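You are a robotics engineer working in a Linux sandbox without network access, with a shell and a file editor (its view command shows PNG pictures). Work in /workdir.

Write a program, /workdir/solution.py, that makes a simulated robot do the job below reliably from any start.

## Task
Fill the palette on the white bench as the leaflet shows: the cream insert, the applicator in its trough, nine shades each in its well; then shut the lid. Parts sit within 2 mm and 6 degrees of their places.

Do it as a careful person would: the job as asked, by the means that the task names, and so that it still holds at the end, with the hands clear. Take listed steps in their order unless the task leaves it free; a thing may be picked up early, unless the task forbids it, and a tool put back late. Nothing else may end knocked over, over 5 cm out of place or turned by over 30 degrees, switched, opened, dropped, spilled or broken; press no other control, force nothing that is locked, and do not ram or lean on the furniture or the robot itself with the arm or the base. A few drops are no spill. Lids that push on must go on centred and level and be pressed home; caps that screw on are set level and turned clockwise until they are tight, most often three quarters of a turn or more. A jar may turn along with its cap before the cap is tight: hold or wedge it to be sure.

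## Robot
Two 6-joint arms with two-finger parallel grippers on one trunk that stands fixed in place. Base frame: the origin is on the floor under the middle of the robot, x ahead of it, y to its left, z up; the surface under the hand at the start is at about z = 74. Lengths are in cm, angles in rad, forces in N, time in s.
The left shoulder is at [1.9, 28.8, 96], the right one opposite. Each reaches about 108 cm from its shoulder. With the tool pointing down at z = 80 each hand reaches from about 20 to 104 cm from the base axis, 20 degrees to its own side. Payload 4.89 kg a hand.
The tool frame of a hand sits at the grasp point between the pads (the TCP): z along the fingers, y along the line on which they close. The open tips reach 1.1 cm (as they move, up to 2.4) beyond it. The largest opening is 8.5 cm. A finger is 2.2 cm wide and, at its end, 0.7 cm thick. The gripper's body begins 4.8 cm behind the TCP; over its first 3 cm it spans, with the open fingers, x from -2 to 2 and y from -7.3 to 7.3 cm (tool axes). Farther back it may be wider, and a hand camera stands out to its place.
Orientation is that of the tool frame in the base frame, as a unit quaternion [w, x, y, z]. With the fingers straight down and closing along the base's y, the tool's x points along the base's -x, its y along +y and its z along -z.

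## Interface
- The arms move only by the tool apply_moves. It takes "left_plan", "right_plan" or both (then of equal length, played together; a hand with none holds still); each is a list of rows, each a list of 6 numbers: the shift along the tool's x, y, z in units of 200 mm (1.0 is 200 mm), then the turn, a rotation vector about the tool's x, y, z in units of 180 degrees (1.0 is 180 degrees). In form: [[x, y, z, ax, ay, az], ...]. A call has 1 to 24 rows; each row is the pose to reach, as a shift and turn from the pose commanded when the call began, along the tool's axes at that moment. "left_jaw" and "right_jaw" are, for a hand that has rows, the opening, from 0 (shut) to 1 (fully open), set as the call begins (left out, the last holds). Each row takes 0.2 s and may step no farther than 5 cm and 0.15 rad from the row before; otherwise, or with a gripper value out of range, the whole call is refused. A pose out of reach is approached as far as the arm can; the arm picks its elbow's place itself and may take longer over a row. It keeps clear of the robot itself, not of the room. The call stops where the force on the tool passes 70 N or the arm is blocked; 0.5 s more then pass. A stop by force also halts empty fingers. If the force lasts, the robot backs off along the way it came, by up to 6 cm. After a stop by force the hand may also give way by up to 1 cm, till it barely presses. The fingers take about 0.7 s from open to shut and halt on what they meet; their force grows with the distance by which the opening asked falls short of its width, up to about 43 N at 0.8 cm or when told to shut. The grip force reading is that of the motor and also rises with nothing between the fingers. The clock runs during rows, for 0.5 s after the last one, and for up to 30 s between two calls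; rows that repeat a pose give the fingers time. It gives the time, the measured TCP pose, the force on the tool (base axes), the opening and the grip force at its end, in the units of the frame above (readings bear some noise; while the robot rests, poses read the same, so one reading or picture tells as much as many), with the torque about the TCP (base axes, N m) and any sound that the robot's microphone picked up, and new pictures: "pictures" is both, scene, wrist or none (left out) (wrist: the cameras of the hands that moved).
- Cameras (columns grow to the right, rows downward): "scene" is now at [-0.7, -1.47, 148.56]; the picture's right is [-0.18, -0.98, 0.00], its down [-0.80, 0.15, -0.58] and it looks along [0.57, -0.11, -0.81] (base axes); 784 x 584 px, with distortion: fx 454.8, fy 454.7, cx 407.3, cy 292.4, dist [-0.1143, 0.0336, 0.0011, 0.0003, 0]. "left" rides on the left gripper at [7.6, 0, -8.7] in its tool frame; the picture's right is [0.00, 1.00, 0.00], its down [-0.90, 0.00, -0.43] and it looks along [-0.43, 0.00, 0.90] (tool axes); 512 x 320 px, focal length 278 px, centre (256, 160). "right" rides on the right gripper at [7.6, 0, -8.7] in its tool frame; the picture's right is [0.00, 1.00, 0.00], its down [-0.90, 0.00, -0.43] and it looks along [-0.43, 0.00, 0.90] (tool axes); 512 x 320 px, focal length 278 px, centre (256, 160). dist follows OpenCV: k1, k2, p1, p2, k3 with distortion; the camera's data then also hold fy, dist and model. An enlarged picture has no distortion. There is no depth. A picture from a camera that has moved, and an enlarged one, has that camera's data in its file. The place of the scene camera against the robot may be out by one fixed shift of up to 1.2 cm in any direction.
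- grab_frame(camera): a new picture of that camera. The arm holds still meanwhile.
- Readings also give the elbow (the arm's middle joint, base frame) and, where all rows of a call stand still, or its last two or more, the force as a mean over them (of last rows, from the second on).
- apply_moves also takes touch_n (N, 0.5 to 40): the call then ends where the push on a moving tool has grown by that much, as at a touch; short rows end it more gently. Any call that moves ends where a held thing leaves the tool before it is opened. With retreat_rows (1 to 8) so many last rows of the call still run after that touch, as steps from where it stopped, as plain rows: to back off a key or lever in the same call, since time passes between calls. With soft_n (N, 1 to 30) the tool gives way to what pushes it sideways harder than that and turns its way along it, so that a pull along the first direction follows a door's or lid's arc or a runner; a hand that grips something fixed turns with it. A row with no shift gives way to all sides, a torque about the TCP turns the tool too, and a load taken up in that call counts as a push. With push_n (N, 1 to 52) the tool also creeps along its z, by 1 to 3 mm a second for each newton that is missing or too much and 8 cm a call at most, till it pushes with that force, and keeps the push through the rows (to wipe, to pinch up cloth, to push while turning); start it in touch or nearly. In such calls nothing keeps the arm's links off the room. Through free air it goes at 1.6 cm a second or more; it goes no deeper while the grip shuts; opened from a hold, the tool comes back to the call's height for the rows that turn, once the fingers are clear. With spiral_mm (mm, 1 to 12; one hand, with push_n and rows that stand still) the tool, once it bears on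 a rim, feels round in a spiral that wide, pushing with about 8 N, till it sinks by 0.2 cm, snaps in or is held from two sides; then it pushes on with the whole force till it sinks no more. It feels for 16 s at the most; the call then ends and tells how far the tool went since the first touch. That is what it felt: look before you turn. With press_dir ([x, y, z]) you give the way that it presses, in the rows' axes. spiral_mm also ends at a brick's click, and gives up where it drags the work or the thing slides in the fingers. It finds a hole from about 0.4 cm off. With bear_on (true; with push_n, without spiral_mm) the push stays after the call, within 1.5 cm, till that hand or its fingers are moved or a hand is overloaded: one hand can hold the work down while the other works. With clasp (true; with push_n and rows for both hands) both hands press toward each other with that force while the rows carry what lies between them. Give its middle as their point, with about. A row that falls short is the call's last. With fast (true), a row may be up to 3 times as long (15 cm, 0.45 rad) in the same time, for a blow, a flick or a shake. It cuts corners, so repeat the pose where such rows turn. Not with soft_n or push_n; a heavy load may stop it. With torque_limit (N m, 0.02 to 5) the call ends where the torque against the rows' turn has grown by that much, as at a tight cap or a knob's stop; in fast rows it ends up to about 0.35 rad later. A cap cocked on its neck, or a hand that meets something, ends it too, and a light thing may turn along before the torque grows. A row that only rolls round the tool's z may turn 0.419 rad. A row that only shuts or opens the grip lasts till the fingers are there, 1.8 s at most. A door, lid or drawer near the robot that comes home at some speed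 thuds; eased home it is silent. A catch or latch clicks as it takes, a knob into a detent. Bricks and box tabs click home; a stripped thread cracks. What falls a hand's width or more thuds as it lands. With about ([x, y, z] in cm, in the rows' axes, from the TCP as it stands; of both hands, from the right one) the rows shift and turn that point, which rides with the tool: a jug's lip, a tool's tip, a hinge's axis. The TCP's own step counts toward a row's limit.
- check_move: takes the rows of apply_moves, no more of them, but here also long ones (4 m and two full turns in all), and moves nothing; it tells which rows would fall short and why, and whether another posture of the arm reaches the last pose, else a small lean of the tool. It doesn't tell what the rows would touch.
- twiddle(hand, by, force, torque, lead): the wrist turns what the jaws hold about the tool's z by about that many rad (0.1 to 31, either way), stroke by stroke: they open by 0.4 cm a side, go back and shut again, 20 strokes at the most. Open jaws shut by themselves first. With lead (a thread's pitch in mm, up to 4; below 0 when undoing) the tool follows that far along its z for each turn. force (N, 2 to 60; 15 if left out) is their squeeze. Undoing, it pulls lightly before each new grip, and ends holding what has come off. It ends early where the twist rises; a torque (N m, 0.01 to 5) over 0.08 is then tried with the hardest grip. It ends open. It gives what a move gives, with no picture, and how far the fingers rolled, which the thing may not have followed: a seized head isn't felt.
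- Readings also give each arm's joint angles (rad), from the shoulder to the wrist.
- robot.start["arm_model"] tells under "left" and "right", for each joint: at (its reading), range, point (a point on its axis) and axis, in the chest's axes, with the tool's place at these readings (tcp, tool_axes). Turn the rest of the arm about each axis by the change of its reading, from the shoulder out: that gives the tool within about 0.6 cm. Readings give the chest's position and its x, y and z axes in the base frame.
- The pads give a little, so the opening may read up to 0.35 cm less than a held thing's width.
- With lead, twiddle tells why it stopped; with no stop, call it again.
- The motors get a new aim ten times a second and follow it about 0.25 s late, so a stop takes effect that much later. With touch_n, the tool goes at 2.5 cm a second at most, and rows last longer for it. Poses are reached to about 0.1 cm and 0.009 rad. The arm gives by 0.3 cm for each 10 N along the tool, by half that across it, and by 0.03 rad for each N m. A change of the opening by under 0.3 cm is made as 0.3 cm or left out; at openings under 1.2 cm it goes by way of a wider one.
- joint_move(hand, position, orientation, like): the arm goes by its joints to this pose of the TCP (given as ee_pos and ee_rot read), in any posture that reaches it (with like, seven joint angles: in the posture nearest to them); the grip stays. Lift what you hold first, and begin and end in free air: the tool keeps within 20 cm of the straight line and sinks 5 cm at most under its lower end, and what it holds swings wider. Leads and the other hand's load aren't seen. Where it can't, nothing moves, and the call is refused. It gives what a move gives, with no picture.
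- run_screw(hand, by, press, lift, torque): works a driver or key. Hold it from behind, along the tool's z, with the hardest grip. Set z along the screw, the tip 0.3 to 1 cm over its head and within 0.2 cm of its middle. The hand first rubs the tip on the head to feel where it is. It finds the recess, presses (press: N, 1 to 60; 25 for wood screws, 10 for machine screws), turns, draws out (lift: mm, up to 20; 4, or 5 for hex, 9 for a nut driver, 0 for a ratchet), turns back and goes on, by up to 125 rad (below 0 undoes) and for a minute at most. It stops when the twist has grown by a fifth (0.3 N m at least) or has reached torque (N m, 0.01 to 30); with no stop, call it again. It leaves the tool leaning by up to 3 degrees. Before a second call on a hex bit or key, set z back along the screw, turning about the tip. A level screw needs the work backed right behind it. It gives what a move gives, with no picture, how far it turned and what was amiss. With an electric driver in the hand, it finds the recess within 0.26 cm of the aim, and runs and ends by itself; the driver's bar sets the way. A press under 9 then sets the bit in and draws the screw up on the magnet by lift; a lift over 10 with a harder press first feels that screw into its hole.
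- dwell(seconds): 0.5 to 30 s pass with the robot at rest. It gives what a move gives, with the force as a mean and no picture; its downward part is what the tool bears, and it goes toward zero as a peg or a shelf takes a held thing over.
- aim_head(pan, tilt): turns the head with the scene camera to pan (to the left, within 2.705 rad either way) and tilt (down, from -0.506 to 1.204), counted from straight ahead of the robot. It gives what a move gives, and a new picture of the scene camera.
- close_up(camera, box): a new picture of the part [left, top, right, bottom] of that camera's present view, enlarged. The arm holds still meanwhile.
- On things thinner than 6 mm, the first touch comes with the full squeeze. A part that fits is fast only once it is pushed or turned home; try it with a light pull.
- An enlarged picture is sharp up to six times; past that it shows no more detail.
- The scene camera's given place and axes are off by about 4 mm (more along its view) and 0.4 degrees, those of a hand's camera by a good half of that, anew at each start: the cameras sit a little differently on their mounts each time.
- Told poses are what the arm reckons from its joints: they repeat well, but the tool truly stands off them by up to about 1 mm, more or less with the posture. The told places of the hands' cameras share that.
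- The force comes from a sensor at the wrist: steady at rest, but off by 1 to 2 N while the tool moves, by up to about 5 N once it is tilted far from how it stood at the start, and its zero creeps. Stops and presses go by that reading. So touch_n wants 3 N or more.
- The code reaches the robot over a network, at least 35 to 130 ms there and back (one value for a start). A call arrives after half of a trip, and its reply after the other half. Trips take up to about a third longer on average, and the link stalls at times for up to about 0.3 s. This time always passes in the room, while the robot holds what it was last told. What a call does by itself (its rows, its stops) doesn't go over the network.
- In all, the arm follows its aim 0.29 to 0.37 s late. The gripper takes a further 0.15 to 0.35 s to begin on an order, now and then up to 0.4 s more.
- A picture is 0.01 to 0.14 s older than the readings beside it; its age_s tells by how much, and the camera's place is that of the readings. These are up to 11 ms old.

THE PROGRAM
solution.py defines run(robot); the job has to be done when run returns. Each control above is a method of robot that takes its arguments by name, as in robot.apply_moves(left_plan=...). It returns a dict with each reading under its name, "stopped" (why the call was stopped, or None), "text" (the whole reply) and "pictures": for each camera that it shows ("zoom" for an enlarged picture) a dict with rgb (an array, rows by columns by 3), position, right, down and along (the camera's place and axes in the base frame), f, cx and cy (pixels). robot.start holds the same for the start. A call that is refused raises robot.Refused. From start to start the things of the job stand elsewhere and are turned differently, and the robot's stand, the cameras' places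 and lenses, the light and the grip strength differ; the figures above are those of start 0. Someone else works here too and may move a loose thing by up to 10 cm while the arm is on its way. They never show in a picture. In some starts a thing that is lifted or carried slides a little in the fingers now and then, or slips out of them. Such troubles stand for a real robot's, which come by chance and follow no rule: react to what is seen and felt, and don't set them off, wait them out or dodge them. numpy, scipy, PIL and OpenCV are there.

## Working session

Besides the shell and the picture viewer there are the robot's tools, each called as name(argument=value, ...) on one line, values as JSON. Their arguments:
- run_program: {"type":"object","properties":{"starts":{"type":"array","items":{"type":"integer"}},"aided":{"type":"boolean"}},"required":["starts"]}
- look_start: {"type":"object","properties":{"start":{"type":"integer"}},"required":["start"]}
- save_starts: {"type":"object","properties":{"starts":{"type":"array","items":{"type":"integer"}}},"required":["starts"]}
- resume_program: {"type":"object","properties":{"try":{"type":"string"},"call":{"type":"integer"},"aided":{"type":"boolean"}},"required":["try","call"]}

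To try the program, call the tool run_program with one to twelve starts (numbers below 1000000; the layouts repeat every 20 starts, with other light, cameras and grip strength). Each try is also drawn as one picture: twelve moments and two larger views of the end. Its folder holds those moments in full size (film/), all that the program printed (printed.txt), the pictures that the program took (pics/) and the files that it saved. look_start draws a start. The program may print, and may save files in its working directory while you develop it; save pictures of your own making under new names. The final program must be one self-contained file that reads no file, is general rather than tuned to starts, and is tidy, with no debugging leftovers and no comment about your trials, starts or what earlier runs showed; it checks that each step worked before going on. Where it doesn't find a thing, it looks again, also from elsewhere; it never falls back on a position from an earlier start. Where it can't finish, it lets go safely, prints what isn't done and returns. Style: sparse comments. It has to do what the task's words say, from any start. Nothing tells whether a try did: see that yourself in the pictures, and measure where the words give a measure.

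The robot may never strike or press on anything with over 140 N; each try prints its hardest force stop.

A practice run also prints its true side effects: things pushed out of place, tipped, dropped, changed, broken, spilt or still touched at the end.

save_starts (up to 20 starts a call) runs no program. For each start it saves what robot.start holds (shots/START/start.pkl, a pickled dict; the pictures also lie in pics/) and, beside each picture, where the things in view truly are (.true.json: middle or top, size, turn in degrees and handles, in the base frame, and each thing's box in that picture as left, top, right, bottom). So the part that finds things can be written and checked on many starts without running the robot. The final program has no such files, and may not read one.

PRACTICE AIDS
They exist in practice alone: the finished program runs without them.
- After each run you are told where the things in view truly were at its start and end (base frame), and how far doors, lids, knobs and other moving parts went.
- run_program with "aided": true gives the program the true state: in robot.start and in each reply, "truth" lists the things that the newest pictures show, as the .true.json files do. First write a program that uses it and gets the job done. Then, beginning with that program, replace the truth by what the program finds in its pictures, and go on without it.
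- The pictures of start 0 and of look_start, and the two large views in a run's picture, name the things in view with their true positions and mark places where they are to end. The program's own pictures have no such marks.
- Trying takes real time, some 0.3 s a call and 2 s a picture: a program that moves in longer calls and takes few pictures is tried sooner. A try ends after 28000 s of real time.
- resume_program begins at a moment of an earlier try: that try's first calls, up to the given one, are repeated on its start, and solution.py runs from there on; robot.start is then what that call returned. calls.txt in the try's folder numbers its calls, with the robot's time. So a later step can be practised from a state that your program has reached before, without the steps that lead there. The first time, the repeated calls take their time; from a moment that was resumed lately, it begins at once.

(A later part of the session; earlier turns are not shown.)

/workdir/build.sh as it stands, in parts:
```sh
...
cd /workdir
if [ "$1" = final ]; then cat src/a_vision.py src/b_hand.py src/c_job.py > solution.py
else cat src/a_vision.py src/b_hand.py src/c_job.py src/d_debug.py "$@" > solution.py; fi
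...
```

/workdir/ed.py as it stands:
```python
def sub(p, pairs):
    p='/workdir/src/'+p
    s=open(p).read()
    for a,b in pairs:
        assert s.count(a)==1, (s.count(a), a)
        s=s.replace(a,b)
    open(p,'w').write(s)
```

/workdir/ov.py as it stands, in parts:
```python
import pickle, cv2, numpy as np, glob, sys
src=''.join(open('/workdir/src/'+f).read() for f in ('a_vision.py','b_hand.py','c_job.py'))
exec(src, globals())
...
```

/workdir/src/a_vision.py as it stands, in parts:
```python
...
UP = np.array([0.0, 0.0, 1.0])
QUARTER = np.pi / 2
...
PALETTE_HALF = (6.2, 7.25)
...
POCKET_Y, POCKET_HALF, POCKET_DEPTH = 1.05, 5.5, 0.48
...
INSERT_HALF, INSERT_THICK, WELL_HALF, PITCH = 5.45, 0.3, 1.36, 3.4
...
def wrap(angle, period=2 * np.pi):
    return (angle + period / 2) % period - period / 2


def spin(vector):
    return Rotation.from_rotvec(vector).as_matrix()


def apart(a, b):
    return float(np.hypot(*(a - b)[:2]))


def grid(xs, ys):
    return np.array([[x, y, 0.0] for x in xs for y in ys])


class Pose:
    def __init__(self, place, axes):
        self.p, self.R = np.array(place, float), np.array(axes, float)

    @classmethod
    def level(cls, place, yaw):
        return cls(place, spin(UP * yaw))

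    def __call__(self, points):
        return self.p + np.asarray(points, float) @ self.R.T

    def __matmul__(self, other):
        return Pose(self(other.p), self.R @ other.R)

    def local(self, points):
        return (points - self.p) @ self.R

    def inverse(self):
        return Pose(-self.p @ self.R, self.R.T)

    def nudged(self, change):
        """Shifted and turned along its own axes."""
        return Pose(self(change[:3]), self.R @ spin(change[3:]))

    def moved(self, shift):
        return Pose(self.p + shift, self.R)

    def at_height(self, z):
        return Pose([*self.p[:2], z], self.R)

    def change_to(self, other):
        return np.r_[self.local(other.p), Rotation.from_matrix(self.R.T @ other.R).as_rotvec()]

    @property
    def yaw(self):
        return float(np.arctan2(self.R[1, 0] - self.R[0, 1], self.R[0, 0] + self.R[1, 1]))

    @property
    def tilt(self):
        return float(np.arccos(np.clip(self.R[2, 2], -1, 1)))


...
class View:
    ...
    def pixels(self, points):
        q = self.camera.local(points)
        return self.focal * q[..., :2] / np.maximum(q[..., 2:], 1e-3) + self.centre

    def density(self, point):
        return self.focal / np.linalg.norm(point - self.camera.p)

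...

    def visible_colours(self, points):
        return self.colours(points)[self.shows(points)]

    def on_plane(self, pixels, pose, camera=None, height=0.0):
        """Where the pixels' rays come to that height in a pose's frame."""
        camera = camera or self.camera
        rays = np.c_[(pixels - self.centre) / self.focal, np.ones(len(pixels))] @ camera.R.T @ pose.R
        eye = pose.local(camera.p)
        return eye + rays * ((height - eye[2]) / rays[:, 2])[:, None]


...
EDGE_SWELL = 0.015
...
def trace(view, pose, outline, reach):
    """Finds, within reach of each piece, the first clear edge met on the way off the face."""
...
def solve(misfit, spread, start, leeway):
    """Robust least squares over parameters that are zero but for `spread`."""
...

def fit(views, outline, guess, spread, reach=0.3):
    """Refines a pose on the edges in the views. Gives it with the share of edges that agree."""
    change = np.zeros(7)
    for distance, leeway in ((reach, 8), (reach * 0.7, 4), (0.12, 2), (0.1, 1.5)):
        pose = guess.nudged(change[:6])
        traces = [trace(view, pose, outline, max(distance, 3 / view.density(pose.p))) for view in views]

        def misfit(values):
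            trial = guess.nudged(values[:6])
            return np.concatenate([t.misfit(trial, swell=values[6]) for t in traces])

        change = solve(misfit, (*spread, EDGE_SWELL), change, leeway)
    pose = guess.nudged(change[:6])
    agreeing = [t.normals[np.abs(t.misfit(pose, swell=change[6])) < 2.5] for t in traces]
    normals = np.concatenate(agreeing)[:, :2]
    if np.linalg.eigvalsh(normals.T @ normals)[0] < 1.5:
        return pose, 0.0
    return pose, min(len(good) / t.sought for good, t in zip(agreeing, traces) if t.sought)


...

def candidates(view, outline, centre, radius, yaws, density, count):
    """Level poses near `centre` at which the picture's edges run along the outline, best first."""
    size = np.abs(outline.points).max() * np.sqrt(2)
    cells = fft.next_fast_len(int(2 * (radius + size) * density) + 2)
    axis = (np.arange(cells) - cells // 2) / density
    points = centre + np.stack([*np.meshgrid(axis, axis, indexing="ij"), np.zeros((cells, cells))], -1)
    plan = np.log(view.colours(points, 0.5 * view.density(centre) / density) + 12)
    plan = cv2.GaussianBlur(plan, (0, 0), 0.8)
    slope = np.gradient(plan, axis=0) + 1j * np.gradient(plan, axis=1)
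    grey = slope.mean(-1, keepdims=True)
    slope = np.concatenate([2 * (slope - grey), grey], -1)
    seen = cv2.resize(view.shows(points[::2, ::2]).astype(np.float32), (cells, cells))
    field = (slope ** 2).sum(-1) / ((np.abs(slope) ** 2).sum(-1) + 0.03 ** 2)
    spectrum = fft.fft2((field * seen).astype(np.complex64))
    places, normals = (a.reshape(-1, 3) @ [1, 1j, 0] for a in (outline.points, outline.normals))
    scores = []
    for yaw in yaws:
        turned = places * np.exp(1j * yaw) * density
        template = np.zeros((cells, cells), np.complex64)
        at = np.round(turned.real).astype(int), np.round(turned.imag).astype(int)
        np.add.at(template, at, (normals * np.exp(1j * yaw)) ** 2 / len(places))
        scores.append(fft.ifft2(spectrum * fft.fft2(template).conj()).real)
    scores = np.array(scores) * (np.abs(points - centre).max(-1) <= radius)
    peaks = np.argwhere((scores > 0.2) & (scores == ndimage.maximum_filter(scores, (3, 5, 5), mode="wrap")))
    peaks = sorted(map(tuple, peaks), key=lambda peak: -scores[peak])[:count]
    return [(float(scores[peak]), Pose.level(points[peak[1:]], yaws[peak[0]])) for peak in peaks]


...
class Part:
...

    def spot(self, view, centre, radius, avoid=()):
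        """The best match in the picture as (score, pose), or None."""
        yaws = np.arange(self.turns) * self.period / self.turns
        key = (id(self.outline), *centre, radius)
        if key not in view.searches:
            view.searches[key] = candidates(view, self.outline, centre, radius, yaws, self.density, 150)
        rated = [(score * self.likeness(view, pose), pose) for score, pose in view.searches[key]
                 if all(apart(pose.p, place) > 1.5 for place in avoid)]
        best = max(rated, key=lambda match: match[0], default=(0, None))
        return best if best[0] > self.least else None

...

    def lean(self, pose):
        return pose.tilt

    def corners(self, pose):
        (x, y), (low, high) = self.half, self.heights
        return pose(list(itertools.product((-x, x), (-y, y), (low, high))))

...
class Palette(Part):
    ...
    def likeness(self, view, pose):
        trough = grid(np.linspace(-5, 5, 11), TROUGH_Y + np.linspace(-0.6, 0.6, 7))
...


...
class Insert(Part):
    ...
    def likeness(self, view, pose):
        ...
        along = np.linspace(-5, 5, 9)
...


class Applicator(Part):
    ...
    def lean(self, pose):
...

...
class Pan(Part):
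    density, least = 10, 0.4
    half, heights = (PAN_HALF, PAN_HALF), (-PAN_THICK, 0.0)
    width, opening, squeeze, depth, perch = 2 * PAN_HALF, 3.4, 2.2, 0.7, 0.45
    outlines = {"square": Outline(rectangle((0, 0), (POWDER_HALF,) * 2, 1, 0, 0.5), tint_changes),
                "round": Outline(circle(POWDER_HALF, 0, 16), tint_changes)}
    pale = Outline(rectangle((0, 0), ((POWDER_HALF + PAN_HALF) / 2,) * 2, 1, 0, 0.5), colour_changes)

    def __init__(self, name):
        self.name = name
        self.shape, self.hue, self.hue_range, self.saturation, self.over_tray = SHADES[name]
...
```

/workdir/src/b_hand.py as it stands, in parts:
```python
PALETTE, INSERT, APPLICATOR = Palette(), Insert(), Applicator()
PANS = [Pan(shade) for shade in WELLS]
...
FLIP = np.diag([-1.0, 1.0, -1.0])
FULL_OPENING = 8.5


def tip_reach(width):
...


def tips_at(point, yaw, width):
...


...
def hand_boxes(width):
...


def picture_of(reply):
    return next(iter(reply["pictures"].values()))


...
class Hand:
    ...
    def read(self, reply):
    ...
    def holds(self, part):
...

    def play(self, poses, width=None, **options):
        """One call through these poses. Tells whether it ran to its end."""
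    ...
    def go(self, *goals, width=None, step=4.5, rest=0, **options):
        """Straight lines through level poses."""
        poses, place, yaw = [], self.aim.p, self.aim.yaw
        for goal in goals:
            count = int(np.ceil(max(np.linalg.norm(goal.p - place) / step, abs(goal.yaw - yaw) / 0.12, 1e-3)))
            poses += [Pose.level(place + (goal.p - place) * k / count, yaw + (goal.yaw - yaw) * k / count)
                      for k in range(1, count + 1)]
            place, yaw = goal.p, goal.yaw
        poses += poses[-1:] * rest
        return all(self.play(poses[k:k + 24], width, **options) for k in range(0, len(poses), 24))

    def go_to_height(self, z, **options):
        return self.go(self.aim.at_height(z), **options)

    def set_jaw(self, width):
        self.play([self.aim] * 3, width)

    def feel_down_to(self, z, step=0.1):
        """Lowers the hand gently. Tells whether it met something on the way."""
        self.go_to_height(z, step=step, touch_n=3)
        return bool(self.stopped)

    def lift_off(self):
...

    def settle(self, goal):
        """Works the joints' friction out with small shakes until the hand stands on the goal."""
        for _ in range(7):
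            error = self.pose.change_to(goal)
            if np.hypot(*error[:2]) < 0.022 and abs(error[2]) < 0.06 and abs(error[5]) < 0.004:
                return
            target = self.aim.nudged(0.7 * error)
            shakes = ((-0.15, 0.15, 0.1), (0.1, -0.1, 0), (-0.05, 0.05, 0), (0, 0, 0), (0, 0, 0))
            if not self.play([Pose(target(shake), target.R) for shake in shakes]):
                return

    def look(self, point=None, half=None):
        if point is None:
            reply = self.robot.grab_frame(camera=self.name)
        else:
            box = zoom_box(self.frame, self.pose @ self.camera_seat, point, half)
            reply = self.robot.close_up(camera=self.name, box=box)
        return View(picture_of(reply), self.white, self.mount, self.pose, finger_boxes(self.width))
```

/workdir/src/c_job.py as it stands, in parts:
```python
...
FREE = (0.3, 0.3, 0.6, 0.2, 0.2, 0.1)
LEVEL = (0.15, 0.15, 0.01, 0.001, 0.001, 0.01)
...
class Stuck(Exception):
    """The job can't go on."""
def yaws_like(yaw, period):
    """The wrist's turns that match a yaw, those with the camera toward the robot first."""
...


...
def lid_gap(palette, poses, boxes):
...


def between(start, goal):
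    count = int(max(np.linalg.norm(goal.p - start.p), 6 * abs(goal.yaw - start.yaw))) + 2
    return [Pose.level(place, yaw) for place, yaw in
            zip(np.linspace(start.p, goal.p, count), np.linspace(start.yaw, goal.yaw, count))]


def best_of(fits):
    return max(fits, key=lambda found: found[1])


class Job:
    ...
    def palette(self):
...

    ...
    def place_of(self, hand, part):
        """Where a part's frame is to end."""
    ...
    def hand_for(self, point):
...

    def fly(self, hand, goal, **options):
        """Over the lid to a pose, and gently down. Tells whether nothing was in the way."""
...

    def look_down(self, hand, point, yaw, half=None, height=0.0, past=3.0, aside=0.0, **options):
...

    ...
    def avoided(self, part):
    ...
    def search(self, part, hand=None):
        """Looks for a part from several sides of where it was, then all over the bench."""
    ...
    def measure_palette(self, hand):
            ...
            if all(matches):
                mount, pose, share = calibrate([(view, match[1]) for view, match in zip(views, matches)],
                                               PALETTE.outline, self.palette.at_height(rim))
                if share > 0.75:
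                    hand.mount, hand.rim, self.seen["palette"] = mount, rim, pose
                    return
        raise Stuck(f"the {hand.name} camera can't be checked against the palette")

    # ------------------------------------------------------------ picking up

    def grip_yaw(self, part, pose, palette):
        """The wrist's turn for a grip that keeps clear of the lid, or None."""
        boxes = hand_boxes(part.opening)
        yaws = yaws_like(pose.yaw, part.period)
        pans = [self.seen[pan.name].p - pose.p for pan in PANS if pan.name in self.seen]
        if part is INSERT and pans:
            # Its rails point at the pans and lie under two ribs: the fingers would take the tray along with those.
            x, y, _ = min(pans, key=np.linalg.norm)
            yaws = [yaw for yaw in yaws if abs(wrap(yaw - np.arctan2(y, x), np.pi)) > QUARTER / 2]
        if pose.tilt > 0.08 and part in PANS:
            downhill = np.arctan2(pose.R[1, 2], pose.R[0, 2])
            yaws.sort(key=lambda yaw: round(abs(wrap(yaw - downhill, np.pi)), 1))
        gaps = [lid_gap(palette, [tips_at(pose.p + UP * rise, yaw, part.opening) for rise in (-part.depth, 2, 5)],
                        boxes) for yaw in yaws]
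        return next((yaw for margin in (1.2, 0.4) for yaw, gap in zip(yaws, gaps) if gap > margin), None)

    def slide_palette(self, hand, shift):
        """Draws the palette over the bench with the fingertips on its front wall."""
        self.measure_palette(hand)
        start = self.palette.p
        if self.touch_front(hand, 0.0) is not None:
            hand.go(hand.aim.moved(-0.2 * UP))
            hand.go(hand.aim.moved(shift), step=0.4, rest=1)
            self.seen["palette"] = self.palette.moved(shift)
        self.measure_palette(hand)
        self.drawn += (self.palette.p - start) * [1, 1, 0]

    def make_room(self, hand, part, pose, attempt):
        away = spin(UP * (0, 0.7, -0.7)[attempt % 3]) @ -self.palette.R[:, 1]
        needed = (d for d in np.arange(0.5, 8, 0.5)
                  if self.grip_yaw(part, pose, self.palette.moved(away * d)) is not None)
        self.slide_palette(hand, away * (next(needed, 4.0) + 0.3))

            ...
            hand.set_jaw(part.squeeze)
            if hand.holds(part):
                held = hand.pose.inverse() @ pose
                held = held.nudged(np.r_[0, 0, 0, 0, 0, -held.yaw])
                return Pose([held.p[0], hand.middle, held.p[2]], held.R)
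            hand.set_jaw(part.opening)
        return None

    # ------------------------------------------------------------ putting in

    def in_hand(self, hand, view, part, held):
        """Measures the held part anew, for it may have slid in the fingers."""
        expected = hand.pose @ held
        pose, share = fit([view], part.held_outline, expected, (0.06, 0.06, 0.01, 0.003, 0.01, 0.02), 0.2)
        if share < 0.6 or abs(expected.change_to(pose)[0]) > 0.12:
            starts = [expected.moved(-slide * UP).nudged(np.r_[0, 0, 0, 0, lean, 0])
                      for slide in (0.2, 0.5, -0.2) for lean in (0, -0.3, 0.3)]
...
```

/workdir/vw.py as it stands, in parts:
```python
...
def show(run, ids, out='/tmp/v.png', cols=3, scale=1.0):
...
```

View /tmp/v0.png

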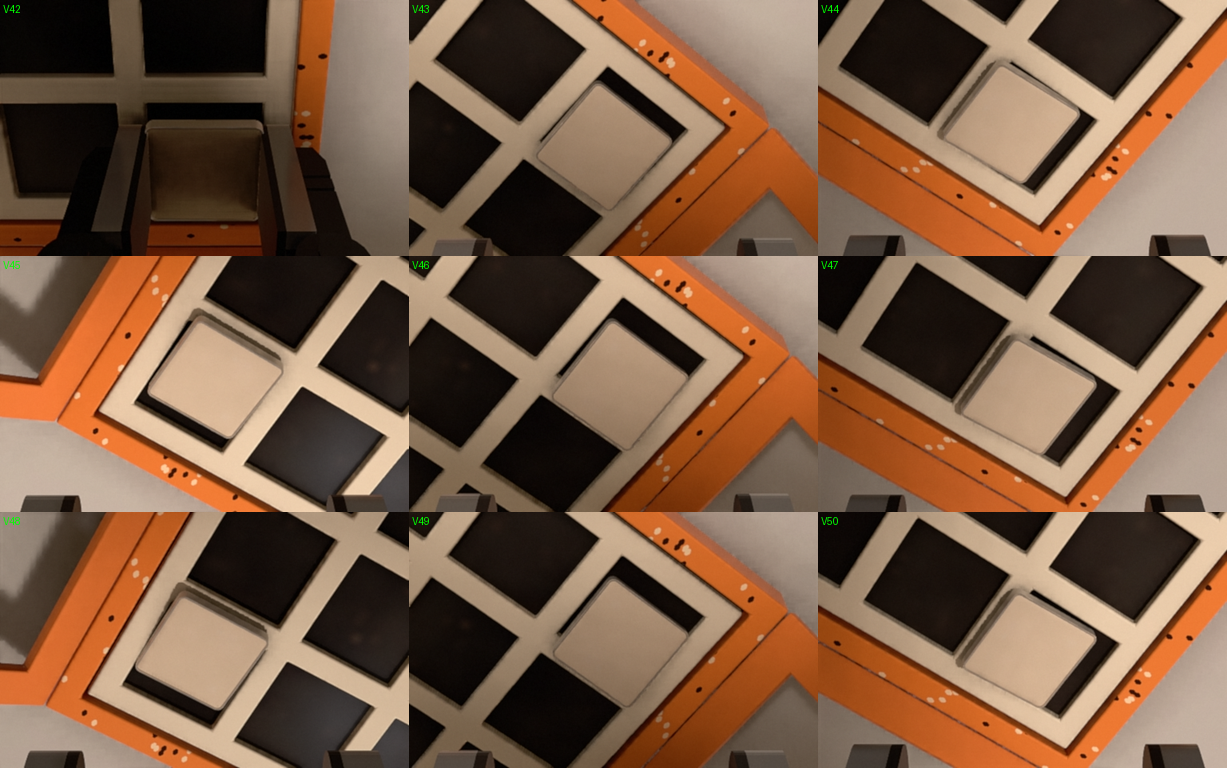

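View /tmp/v.png

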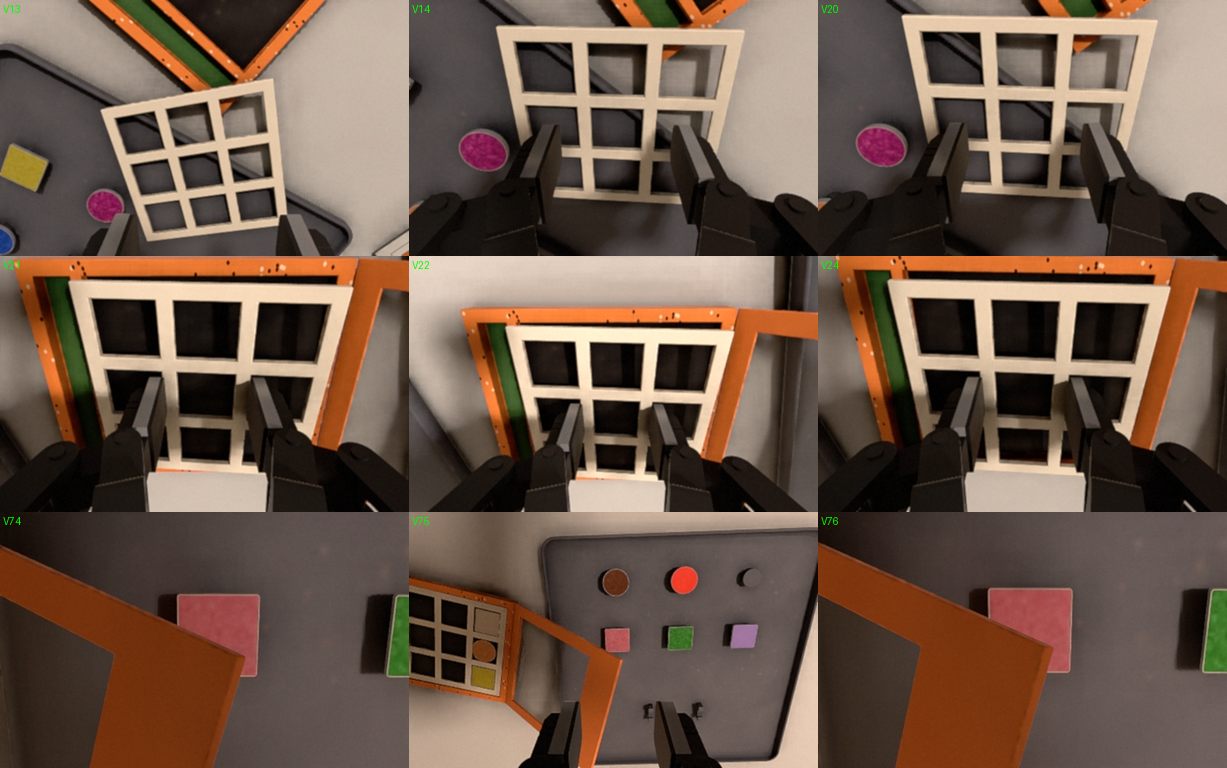

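```bash
cd /workdir && python3 - <<'EOF'
from ed import sub
sub('a_vision.py',[
('''    def __call__(self, points):''','''    @classmethod
    def leaning(cls, place, yaw, swing):
        return cls(place, spin(swing) @ spin(UP * yaw))

    def __call__(self, points):'''),
('''    @property
    def tilt(self):''','''    @property
    def swing(self):
        """The turn about a level axis that is left when the yaw is taken out."""
        return Rotation.from_matrix(self.R @ spin(-UP * self.yaw)).as_rotvec()

    @property
    def tilt(self):'''),
('''    def visible_colours(self, points):''','''    def faces(self, pose):
        sight = pose.local(self.camera.p)
        return sight[2] > 0.4 * np.linalg.norm(sight)

    def visible_colours(self, points):'''),
('''def fit(views, outline, guess, spread, reach=0.3):
    """Refines a pose on the edges in the views. Gives it with the share of edges that agree."""
    change = np.zeros(7)
    for distance, leeway in ((reach, 8), (reach * 0.7, 4), (0.12, 2), (0.1, 1.5)):
        pose = guess.nudged(change[:6])
        traces = [trace(view, pose, outline, max(distance, 3 / view.density(pose.p))) for view in views]

        def misfit(values):
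            trial = guess.nudged(values[:6])
            return np.concatenate([t.misfit(trial, swell=values[6]) for t in traces])

        change = solve(misfit, (*spread, EDGE_SWELL), change, leeway)
    pose = guess.nudged(change[:6])
    agreeing = [t.normals[np.abs(t.misfit(pose, swell=change[6])) < 2.5] for t in traces]
    normals = np.concatenate(agreeing)[:, :2]
    if np.linalg.eigvalsh(normals.T @ normals)[0] < 1.5:
        return pose, 0.0
    return pose, min(len(good) / t.sought for good, t in zip(agreeing, traces) if t.sought)
''','''def fit(views, outline, guess, spread, reach=0.3, slack=0.03):
    """Refines a pose on the edges in the views, whose cameras may stand off by `slack`.

    Gives the pose with the share of edges that agree.
    """
    slacks = [slack] * (2 * len(views)) if len(views) > 1 else []

    def poses(values):
        pose = guess.nudged(values[:6])
        return [pose.moved([x, y, 0]) for x, y in values[7:].reshape(-1, 2)] or [pose]

    def misfits(values):
        return [t.misfit(pose, swell=values[6]) for t, pose in zip(traces, poses(values))]

    change = np.zeros(7 + len(slacks))
    for distance, leeway in ((reach, 8), (reach * 0.7, 4), (0.12, 2), (0.1, 1.5)):
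        traces = [trace(view, pose, outline, max(distance, 3 / view.density(pose.p)))
                  for view, pose in zip(views, poses(change))]
        change = solve(lambda values: np.concatenate(misfits(values)), (*spread, EDGE_SWELL, *slacks), change, leeway)
    agreeing = [t.normals[np.abs(misfit) < 2.5] for t, misfit in zip(traces, misfits(change))]
    normals = np.concatenate(agreeing)[:, :2]
    pinned = np.linalg.eigvalsh(normals.T @ normals)[0] > 1.5
    return guess.nudged(change[:6]), len(normals) / sum(t.sought for t in traces) if pinned else 0.0
'''),
('''def candidates(view, outline, centre, radius, yaws, density, count):
    """Level poses near `centre` at which''','''def candidates(view, outline, centre, radius, turns, density, count):
    """Poses near `centre` at which'''),
('''    places, normals = (a.reshape(-1, 3) @ [1, 1j, 0] for a in (outline.points, outline.normals))
    scores = []
    for yaw in yaws:
        turned = places * np.exp(1j * yaw) * density
        template = np.zeros((cells, cells), np.complex64)
        at = np.round(turned.real).astype(int), np.round(turned.imag).astype(int)
        np.add.at(template, at, (normals * np.exp(1j * yaw)) ** 2 / len(places))
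''','''    edges = outline.points.reshape(-1, 3)
    ahead = edges + 0.01 * np.cross(UP, outline.normals.reshape(-1, 3))
    plane, scores = Pose.level(centre, 0), []
    for turn in turns:
        places, next_places = (view.on_plane(view.pixels(centre + a @ turn.T), plane) @ [density, density * 1j, 0]
                               for a in (edges, ahead))
        template = np.zeros((cells, cells), np.complex64)
        at = np.round(places.real).astype(int) % cells, np.round(places.imag).astype(int) % cells
        np.add.at(template, at, -np.exp(2j * np.angle(next_places - places)) / len(places))
'''),
("Pose.level(points[peak[1:]], yaws[peak[0]]))","Pose(points[peak[1:]], turns[peak[0]]))"),
('''    def spot(self, view, centre, radius, avoid=()):
        """The best match in the picture as (score, pose), or None."""
        yaws = np.arange(self.turns) * self.period / self.turns
        key = (id(self.outline), *centre, radius)
        if key not in view.searches:
            view.searches[key] = candidates(view, self.outline, centre, radius, yaws, self.density, 150)
''','''    leans = (0.15, 0.3)

    def spot(self, view, centre, radius, avoid=(), leaning=False):
        """The best match in the picture as (score, pose), or None."""
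        key = (id(self.outline), *centre, radius, leaning)
        if key not in view.searches:
            swings = [lean * np.array([np.cos(a), np.sin(a), 0]) for lean in self.leans
                      for a in np.linspace(0, 2 * np.pi, int(4 + 10 * lean), endpoint=False)] if leaning else [0 * UP]
            turns = [spin(swing) @ spin(UP * k * self.period / self.turns)
                     for swing in swings if not leaning or view.faces(Pose(centre, spin(swing)))
                     for k in range(self.turns)]
            view.searches[key] = candidates(view, self.outline, centre, radius, turns, self.density, 150)
'''),
('''    def lean(self, pose):
        return pose.tilt

''','''    def upright(self, pose):
        """The pose without any turn that the part's shape doesn't show."""
        return pose

    def leans_much(self, pose):
        return pose.tilt * self.half[0] > 0.2

'''),
('''    def lean(self, pose):
        return abs(float(np.arcsin(pose.R[2, 0])))
''','''    def upright(self, pose):
        x, y, z = pose.R[:, 0]
        return Pose(pose.p, spin(UP * np.arctan2(y, x)) @ spin([0, -np.arcsin(z), 0]))
'''),
("    density, least = 10, 0.4\n","    density, least, leans = 10, 0.4, (0.3, 0.55, 0.8, 1.05, 1.3)\n"),
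])
sub('b_hand.py',[
('''        """Straight lines through level poses."""
        poses, place, yaw = [], self.aim.p, self.aim.yaw
        for goal in goals:
            count = int(np.ceil(max(np.linalg.norm(goal.p - place) / step, abs(goal.yaw - yaw) / 0.12, 1e-3)))
            poses += [Pose.level(place + (goal.p - place) * k / count, yaw + (goal.yaw - yaw) * k / count)
                      for k in range(1, count + 1)]
            place, yaw = goal.p, goal.yaw
        poses += poses[-1:] * rest
''','''        """Straight lines through the goals. Tells whether the hand got to the last."""
        poses = [pose for start, goal in zip((self.aim, *goals), goals) for pose in between(start, goal, step)]
        poses += poses[-1:] * rest
'''),
('''def picture_of(reply):''','''def between(start, goal, step):
    a, b = (np.r_[pose.p, pose.yaw, pose.swing] for pose in (start, goal))
    count = int(np.ceil(max(np.linalg.norm((b - a)[:3]) / step, np.linalg.norm((b - a)[3:]) / 0.12, 1e-3)))
    return [Pose.leaning(row[:3], row[3], row[4:]) for row in np.linspace(a, b, count + 1)[1:]]


def picture_of(reply):'''),
('''    def go_to_height(self, z, **options):
        return self.go(self.aim.at_height(z), **options)
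''','''    def go_to_height(self, z, **options):
        return self.go(self.aim.at_height(z), **options)

    def lowest(self, axes, part, held):
        """How high over the grasp point the lowest corner of the fingers or a held part lies."""
        tips = grid((-1.1, 1.1), np.array([-1, 1]) * (self.width / 2 + FINGER)) - UP * tip_reach(self.width)
        return float((np.r_[tips, part.corners(held)] @ axes[2]).min())
'''),
("FULL_OPENING = 8.5\n","FULL_OPENING, FINGER = 8.5, 0.72\n"),
('''    def feel_down_to(self, z, step=0.1):
        """Lowers the hand gently. Tells whether it met something on the way."""
        self.go_to_height(z, step=step, touch_n=3)
        return bool(self.stopped)
''','''    def feel_to(self, goal, step=0.1):
        """Moves the hand gently. Tells whether it met something on the way."""
        self.go(goal, step=step, touch_n=3)
        return bool(self.stopped)

    def feel_down_to(self, z, step=0.1):
        return self.feel_to(self.aim.at_height(z), step)
'''),
("    def settle(self, goal):","    def settle(self, goal, leeway=0.06):"),
("abs(error[2]) < 0.06 and","abs(error[2]) < leeway and"),
('''    def look(self, point=None''','''    def creep_to(self, goal):
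        """A short straight move that is corrected on the readings as it goes."""
        for pose in between(Pose(self.pose.p, goal.R), goal, 0.15) + [goal]:
            self.play([self.aim.moved(pose.p - self.pose.p)])

    def look(self, point=None'''),
])
s=open('src/c_job.py').read()
def cut(a,b,new):
    global s
    i=s.index(a); j=s.index(b,i); s=s[:i]+new+s[j:]
cut("def between(start, goal):","def best_of","")
cut("    # ------------------------------------------------------------ picking up","    def slide_palette",'''    # ------------------------------------------------------------ picking up

    def grips(self, hand, part, pose, palette, missed=()):
        """The hand's poses for taking a part that keep clear of the lid, the best first."""
        yaws, shifts = yaws_like(pose.yaw, part.period), [0.0]
        if part is INSERT and apart(pose.p, self.rails.p) < 3:
            # The rails lie under two of its ribs: fingers closing on those would take the tray along.
            yaws = [yaw for yaw in yaws if abs(wrap(yaw - self.rails.yaw, np.pi)) > QUARTER / 2]
        elif part is INSERT:
            shifts = [0.0, -PITCH, PITCH]
        swing = pose.swing * min(1.0, 0.6 / pose.tilt) if part.leans_much(pose) else 0 * UP
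        uphill = np.cross(UP, pose.swing) / pose.tilt if part in PANS and pose.tilt > 0.09 else 0 * UP
        rated = []
        for yaw, shift in itertools.product(yaws, shifts):
            along = spin(UP * yaw)[:, 0] @ uphill
            tips = Pose.leaning(pose.p, yaw, swing).nudged(np.r_[shift + 0.5 * along, -hand.middle, -part.depth, 0, 0, 0])
            goal = tips.nudged(np.r_[UP * tip_reach(part.width), 0, 0, 0])
            gap = lid_gap(palette, [goal.moved(UP * rise) for rise in (0, 2.5, 5.5)], hand_boxes(part.opening))
            fingers = palette.local(tips(grid((-1.1, 1.1), np.array([-1, 1]) * (part.opening / 2 + FINGER))))
            on_rim = (np.abs(fingers[:, :2]) < PALETTE_HALF).all(1) & (np.abs(fingers - [0, POCKET_Y, 0]).max(1) > POCKET_HALF)
            tried = sum(apart(goal.p, old.p) < 1.5 and abs(wrap(yaw - old.yaw, np.pi)) < 0.5 for old in missed)
            cost = 0.3 * abs(yaw) + 0.5 * abs(shift) + 4 * (uphill @ uphill - along ** 2)
            if gap > 0.4:
                rated.append((cost + (gap < 1.2) + 3 * on_rim.any() + 2.5 * tried, goal))
        return [goal for _, goal in sorted(rated, key=lambda pair: pair[0])]

''')
cut("        needed = (d for d","    # ------------------------------------------------------------ putting in",'''        needed = (d for d in np.arange(0.5, 8, 0.5) if self.grips(hand, part, pose, self.palette.moved(away * d)))
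        self.slide_palette(hand, away * (next(needed, 4.0) + 0.3))

    def measure(self, part, views, guesses):
        """A loose part's pose, which may be tilted, and how well it fits."""
        fits = [fit(facing, part.outline, guess, FREE) for guess in guesses
                if (facing := [view for view in views if view.faces(guess)])]
        fits = [(part.upright(pose), share) for pose, share in fits
                if part not in PANS or any(part.likeness(view, pose) for view in views)]
        return best_of(fits + [(None, 0.0)])

    def locate(self, hand, part, yaw, closely):
        """Measures a part from over the lid, if need be from several sides. Gives the views that show it."""
        centre, size = self.seen[part.name].p, max(part.half)
        if not closely:
            view = self.look_down(hand, centre, yaw, size + 2.8, past=4 - size * 0.6)
            match = part.spot(view, centre, 2.8, self.avoided(part))
            if match and match[0] > 0.6:
                pose, share = fit([view], part.outline, match[1], (0.3, 0.3, 1.0, 0.01, 0.01, 0.1))
                if share > 0.6:
                    self.seen[part.name] = part.upright(pose)
                    return [view]
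        centre = np.array([*centre[:2], hand.rim])
        views = [self.look_down(hand, centre, turn, size + 4.5, past=-2) for turn in around(hand)]
        matches = [part.spot(view, centre, 4.5, self.avoided(part), leaning) for view in views for leaning in (False, True)]
        guesses = [match[1] for match in matches if match]
        pose, share = self.measure(part, views, guesses + triangulated(views, guesses))
        if share < 0.55:
            return []
        self.seen[part.name] = pose
        return views

    def on_perch(self, hand, part, view, pose):
        """The finer pose of a part that rests in its tray as it should, else the pose as it is."""
        perch = hand.rim + part.perch
        if abs(pose.p[2] - perch) > 0.3 or part.leans_much(pose) or apart(pose.p, self.palette.p) < 9:
            return pose
        level, share = fit([view], part.outline, Pose.level(view.at_height(pose.p, perch), pose.yaw), LEVEL, 0.15)
        return level if share > 0.6 else pose

    def pick(self, part, fumbled):
        """Finds a part and grips it. Gives the hand and the part's pose in it."""
        shifts, missed = 0, []
        for attempt in range(12):
            if part.name not in self.seen:
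                self.search(part)
            hand = self.hand_for(self.seen[part.name].p)
            options = self.grips(hand, part, self.seen[part.name], self.palette)
            if options or fumbled:
                views = self.locate(hand, part, options[0].yaw if options else 0.0, fumbled or attempt > 2)
                if not views:
                    self.search(part, hand)
                    continue
                options = self.grips(hand, part, self.seen[part.name], self.palette, missed)
            pose = self.seen[part.name]
            if fumbled and part in PANS and apart(pose.p, self.place_of(hand, part).p) < 0.15:
                return hand, None
            if not options:
                self.make_room(hand, part, pose, shifts)
                shifts += 1
                continue
            top = max(part.corners(pose)[:, 2].max(), hand.rim + 0.5)
            if not self.fly(hand, tips_at(np.array([*pose.p[:2], top + 1.5]), options[0].yaw, part.opening), width=part.opening):
                self.measure_palette(hand)
                continue
            near = hand.look(pose.p, max(part.half) + 1)
            if near.faces(pose):
                pose, share = self.measure(part, [*views, near], [pose])
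                if share < 0.65 or fit([near], part.outline, pose, LEVEL, 0.15)[1] < 0.5:
                    continue
                self.seen[part.name] = pose = self.on_perch(hand, part, near, pose)
            options = [goal for goal in self.grips(hand, part, pose, self.palette, missed) if abs(goal.yaw - hand.aim.yaw) < 0.3]
            if options:
                missed.append(options[0])
                if held := self.grip(hand, part, pose, options[0], 0.27 if len(missed) < 4 else 0.12):
                    return hand, held
        raise Stuck(f"the {part.name} can't be picked up")

    def grip(self, hand, part, pose, goal, least):
        """Takes a part if the fingertips get at least that far down its sides. Gives its pose in the hand."""
        above = goal.nudged(np.r_[0, 0, part.depth + 0.5 + np.sin(min(pose.tilt, 0.6)), 0, 0, 0])
        hand.go(above.at_height(max(above.p[2], hand.aim.p[2])), above)
        hand.feel_to(goal)
        held = hand.pose.inverse() @ pose
        raised = 0.0 if part.leans_much(pose) else pose.tilt
        if held.p[2] + raised + tip_reach(part.width) > least:
            if hand.tips < goal.p[2] - tip_reach(part.width) + 0.1 or hand.stopped:
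                hand.go(hand.aim.moved(UP * (tip_reach(part.width) - tip_reach(part.opening)) * bool(hand.stopped) / 2))
            hand.set_jaw(part.squeeze)
            if hand.holds(part):
                held = hand.pose.inverse() @ pose
                return Pose.leaning([held.p[0], hand.middle, held.p[2]], 0, held.swing)
            hand.set_jaw(part.opening)
        return None

''')
open('src/c_job.py','w').write(s)
EOF
```

```text
(no output)
```

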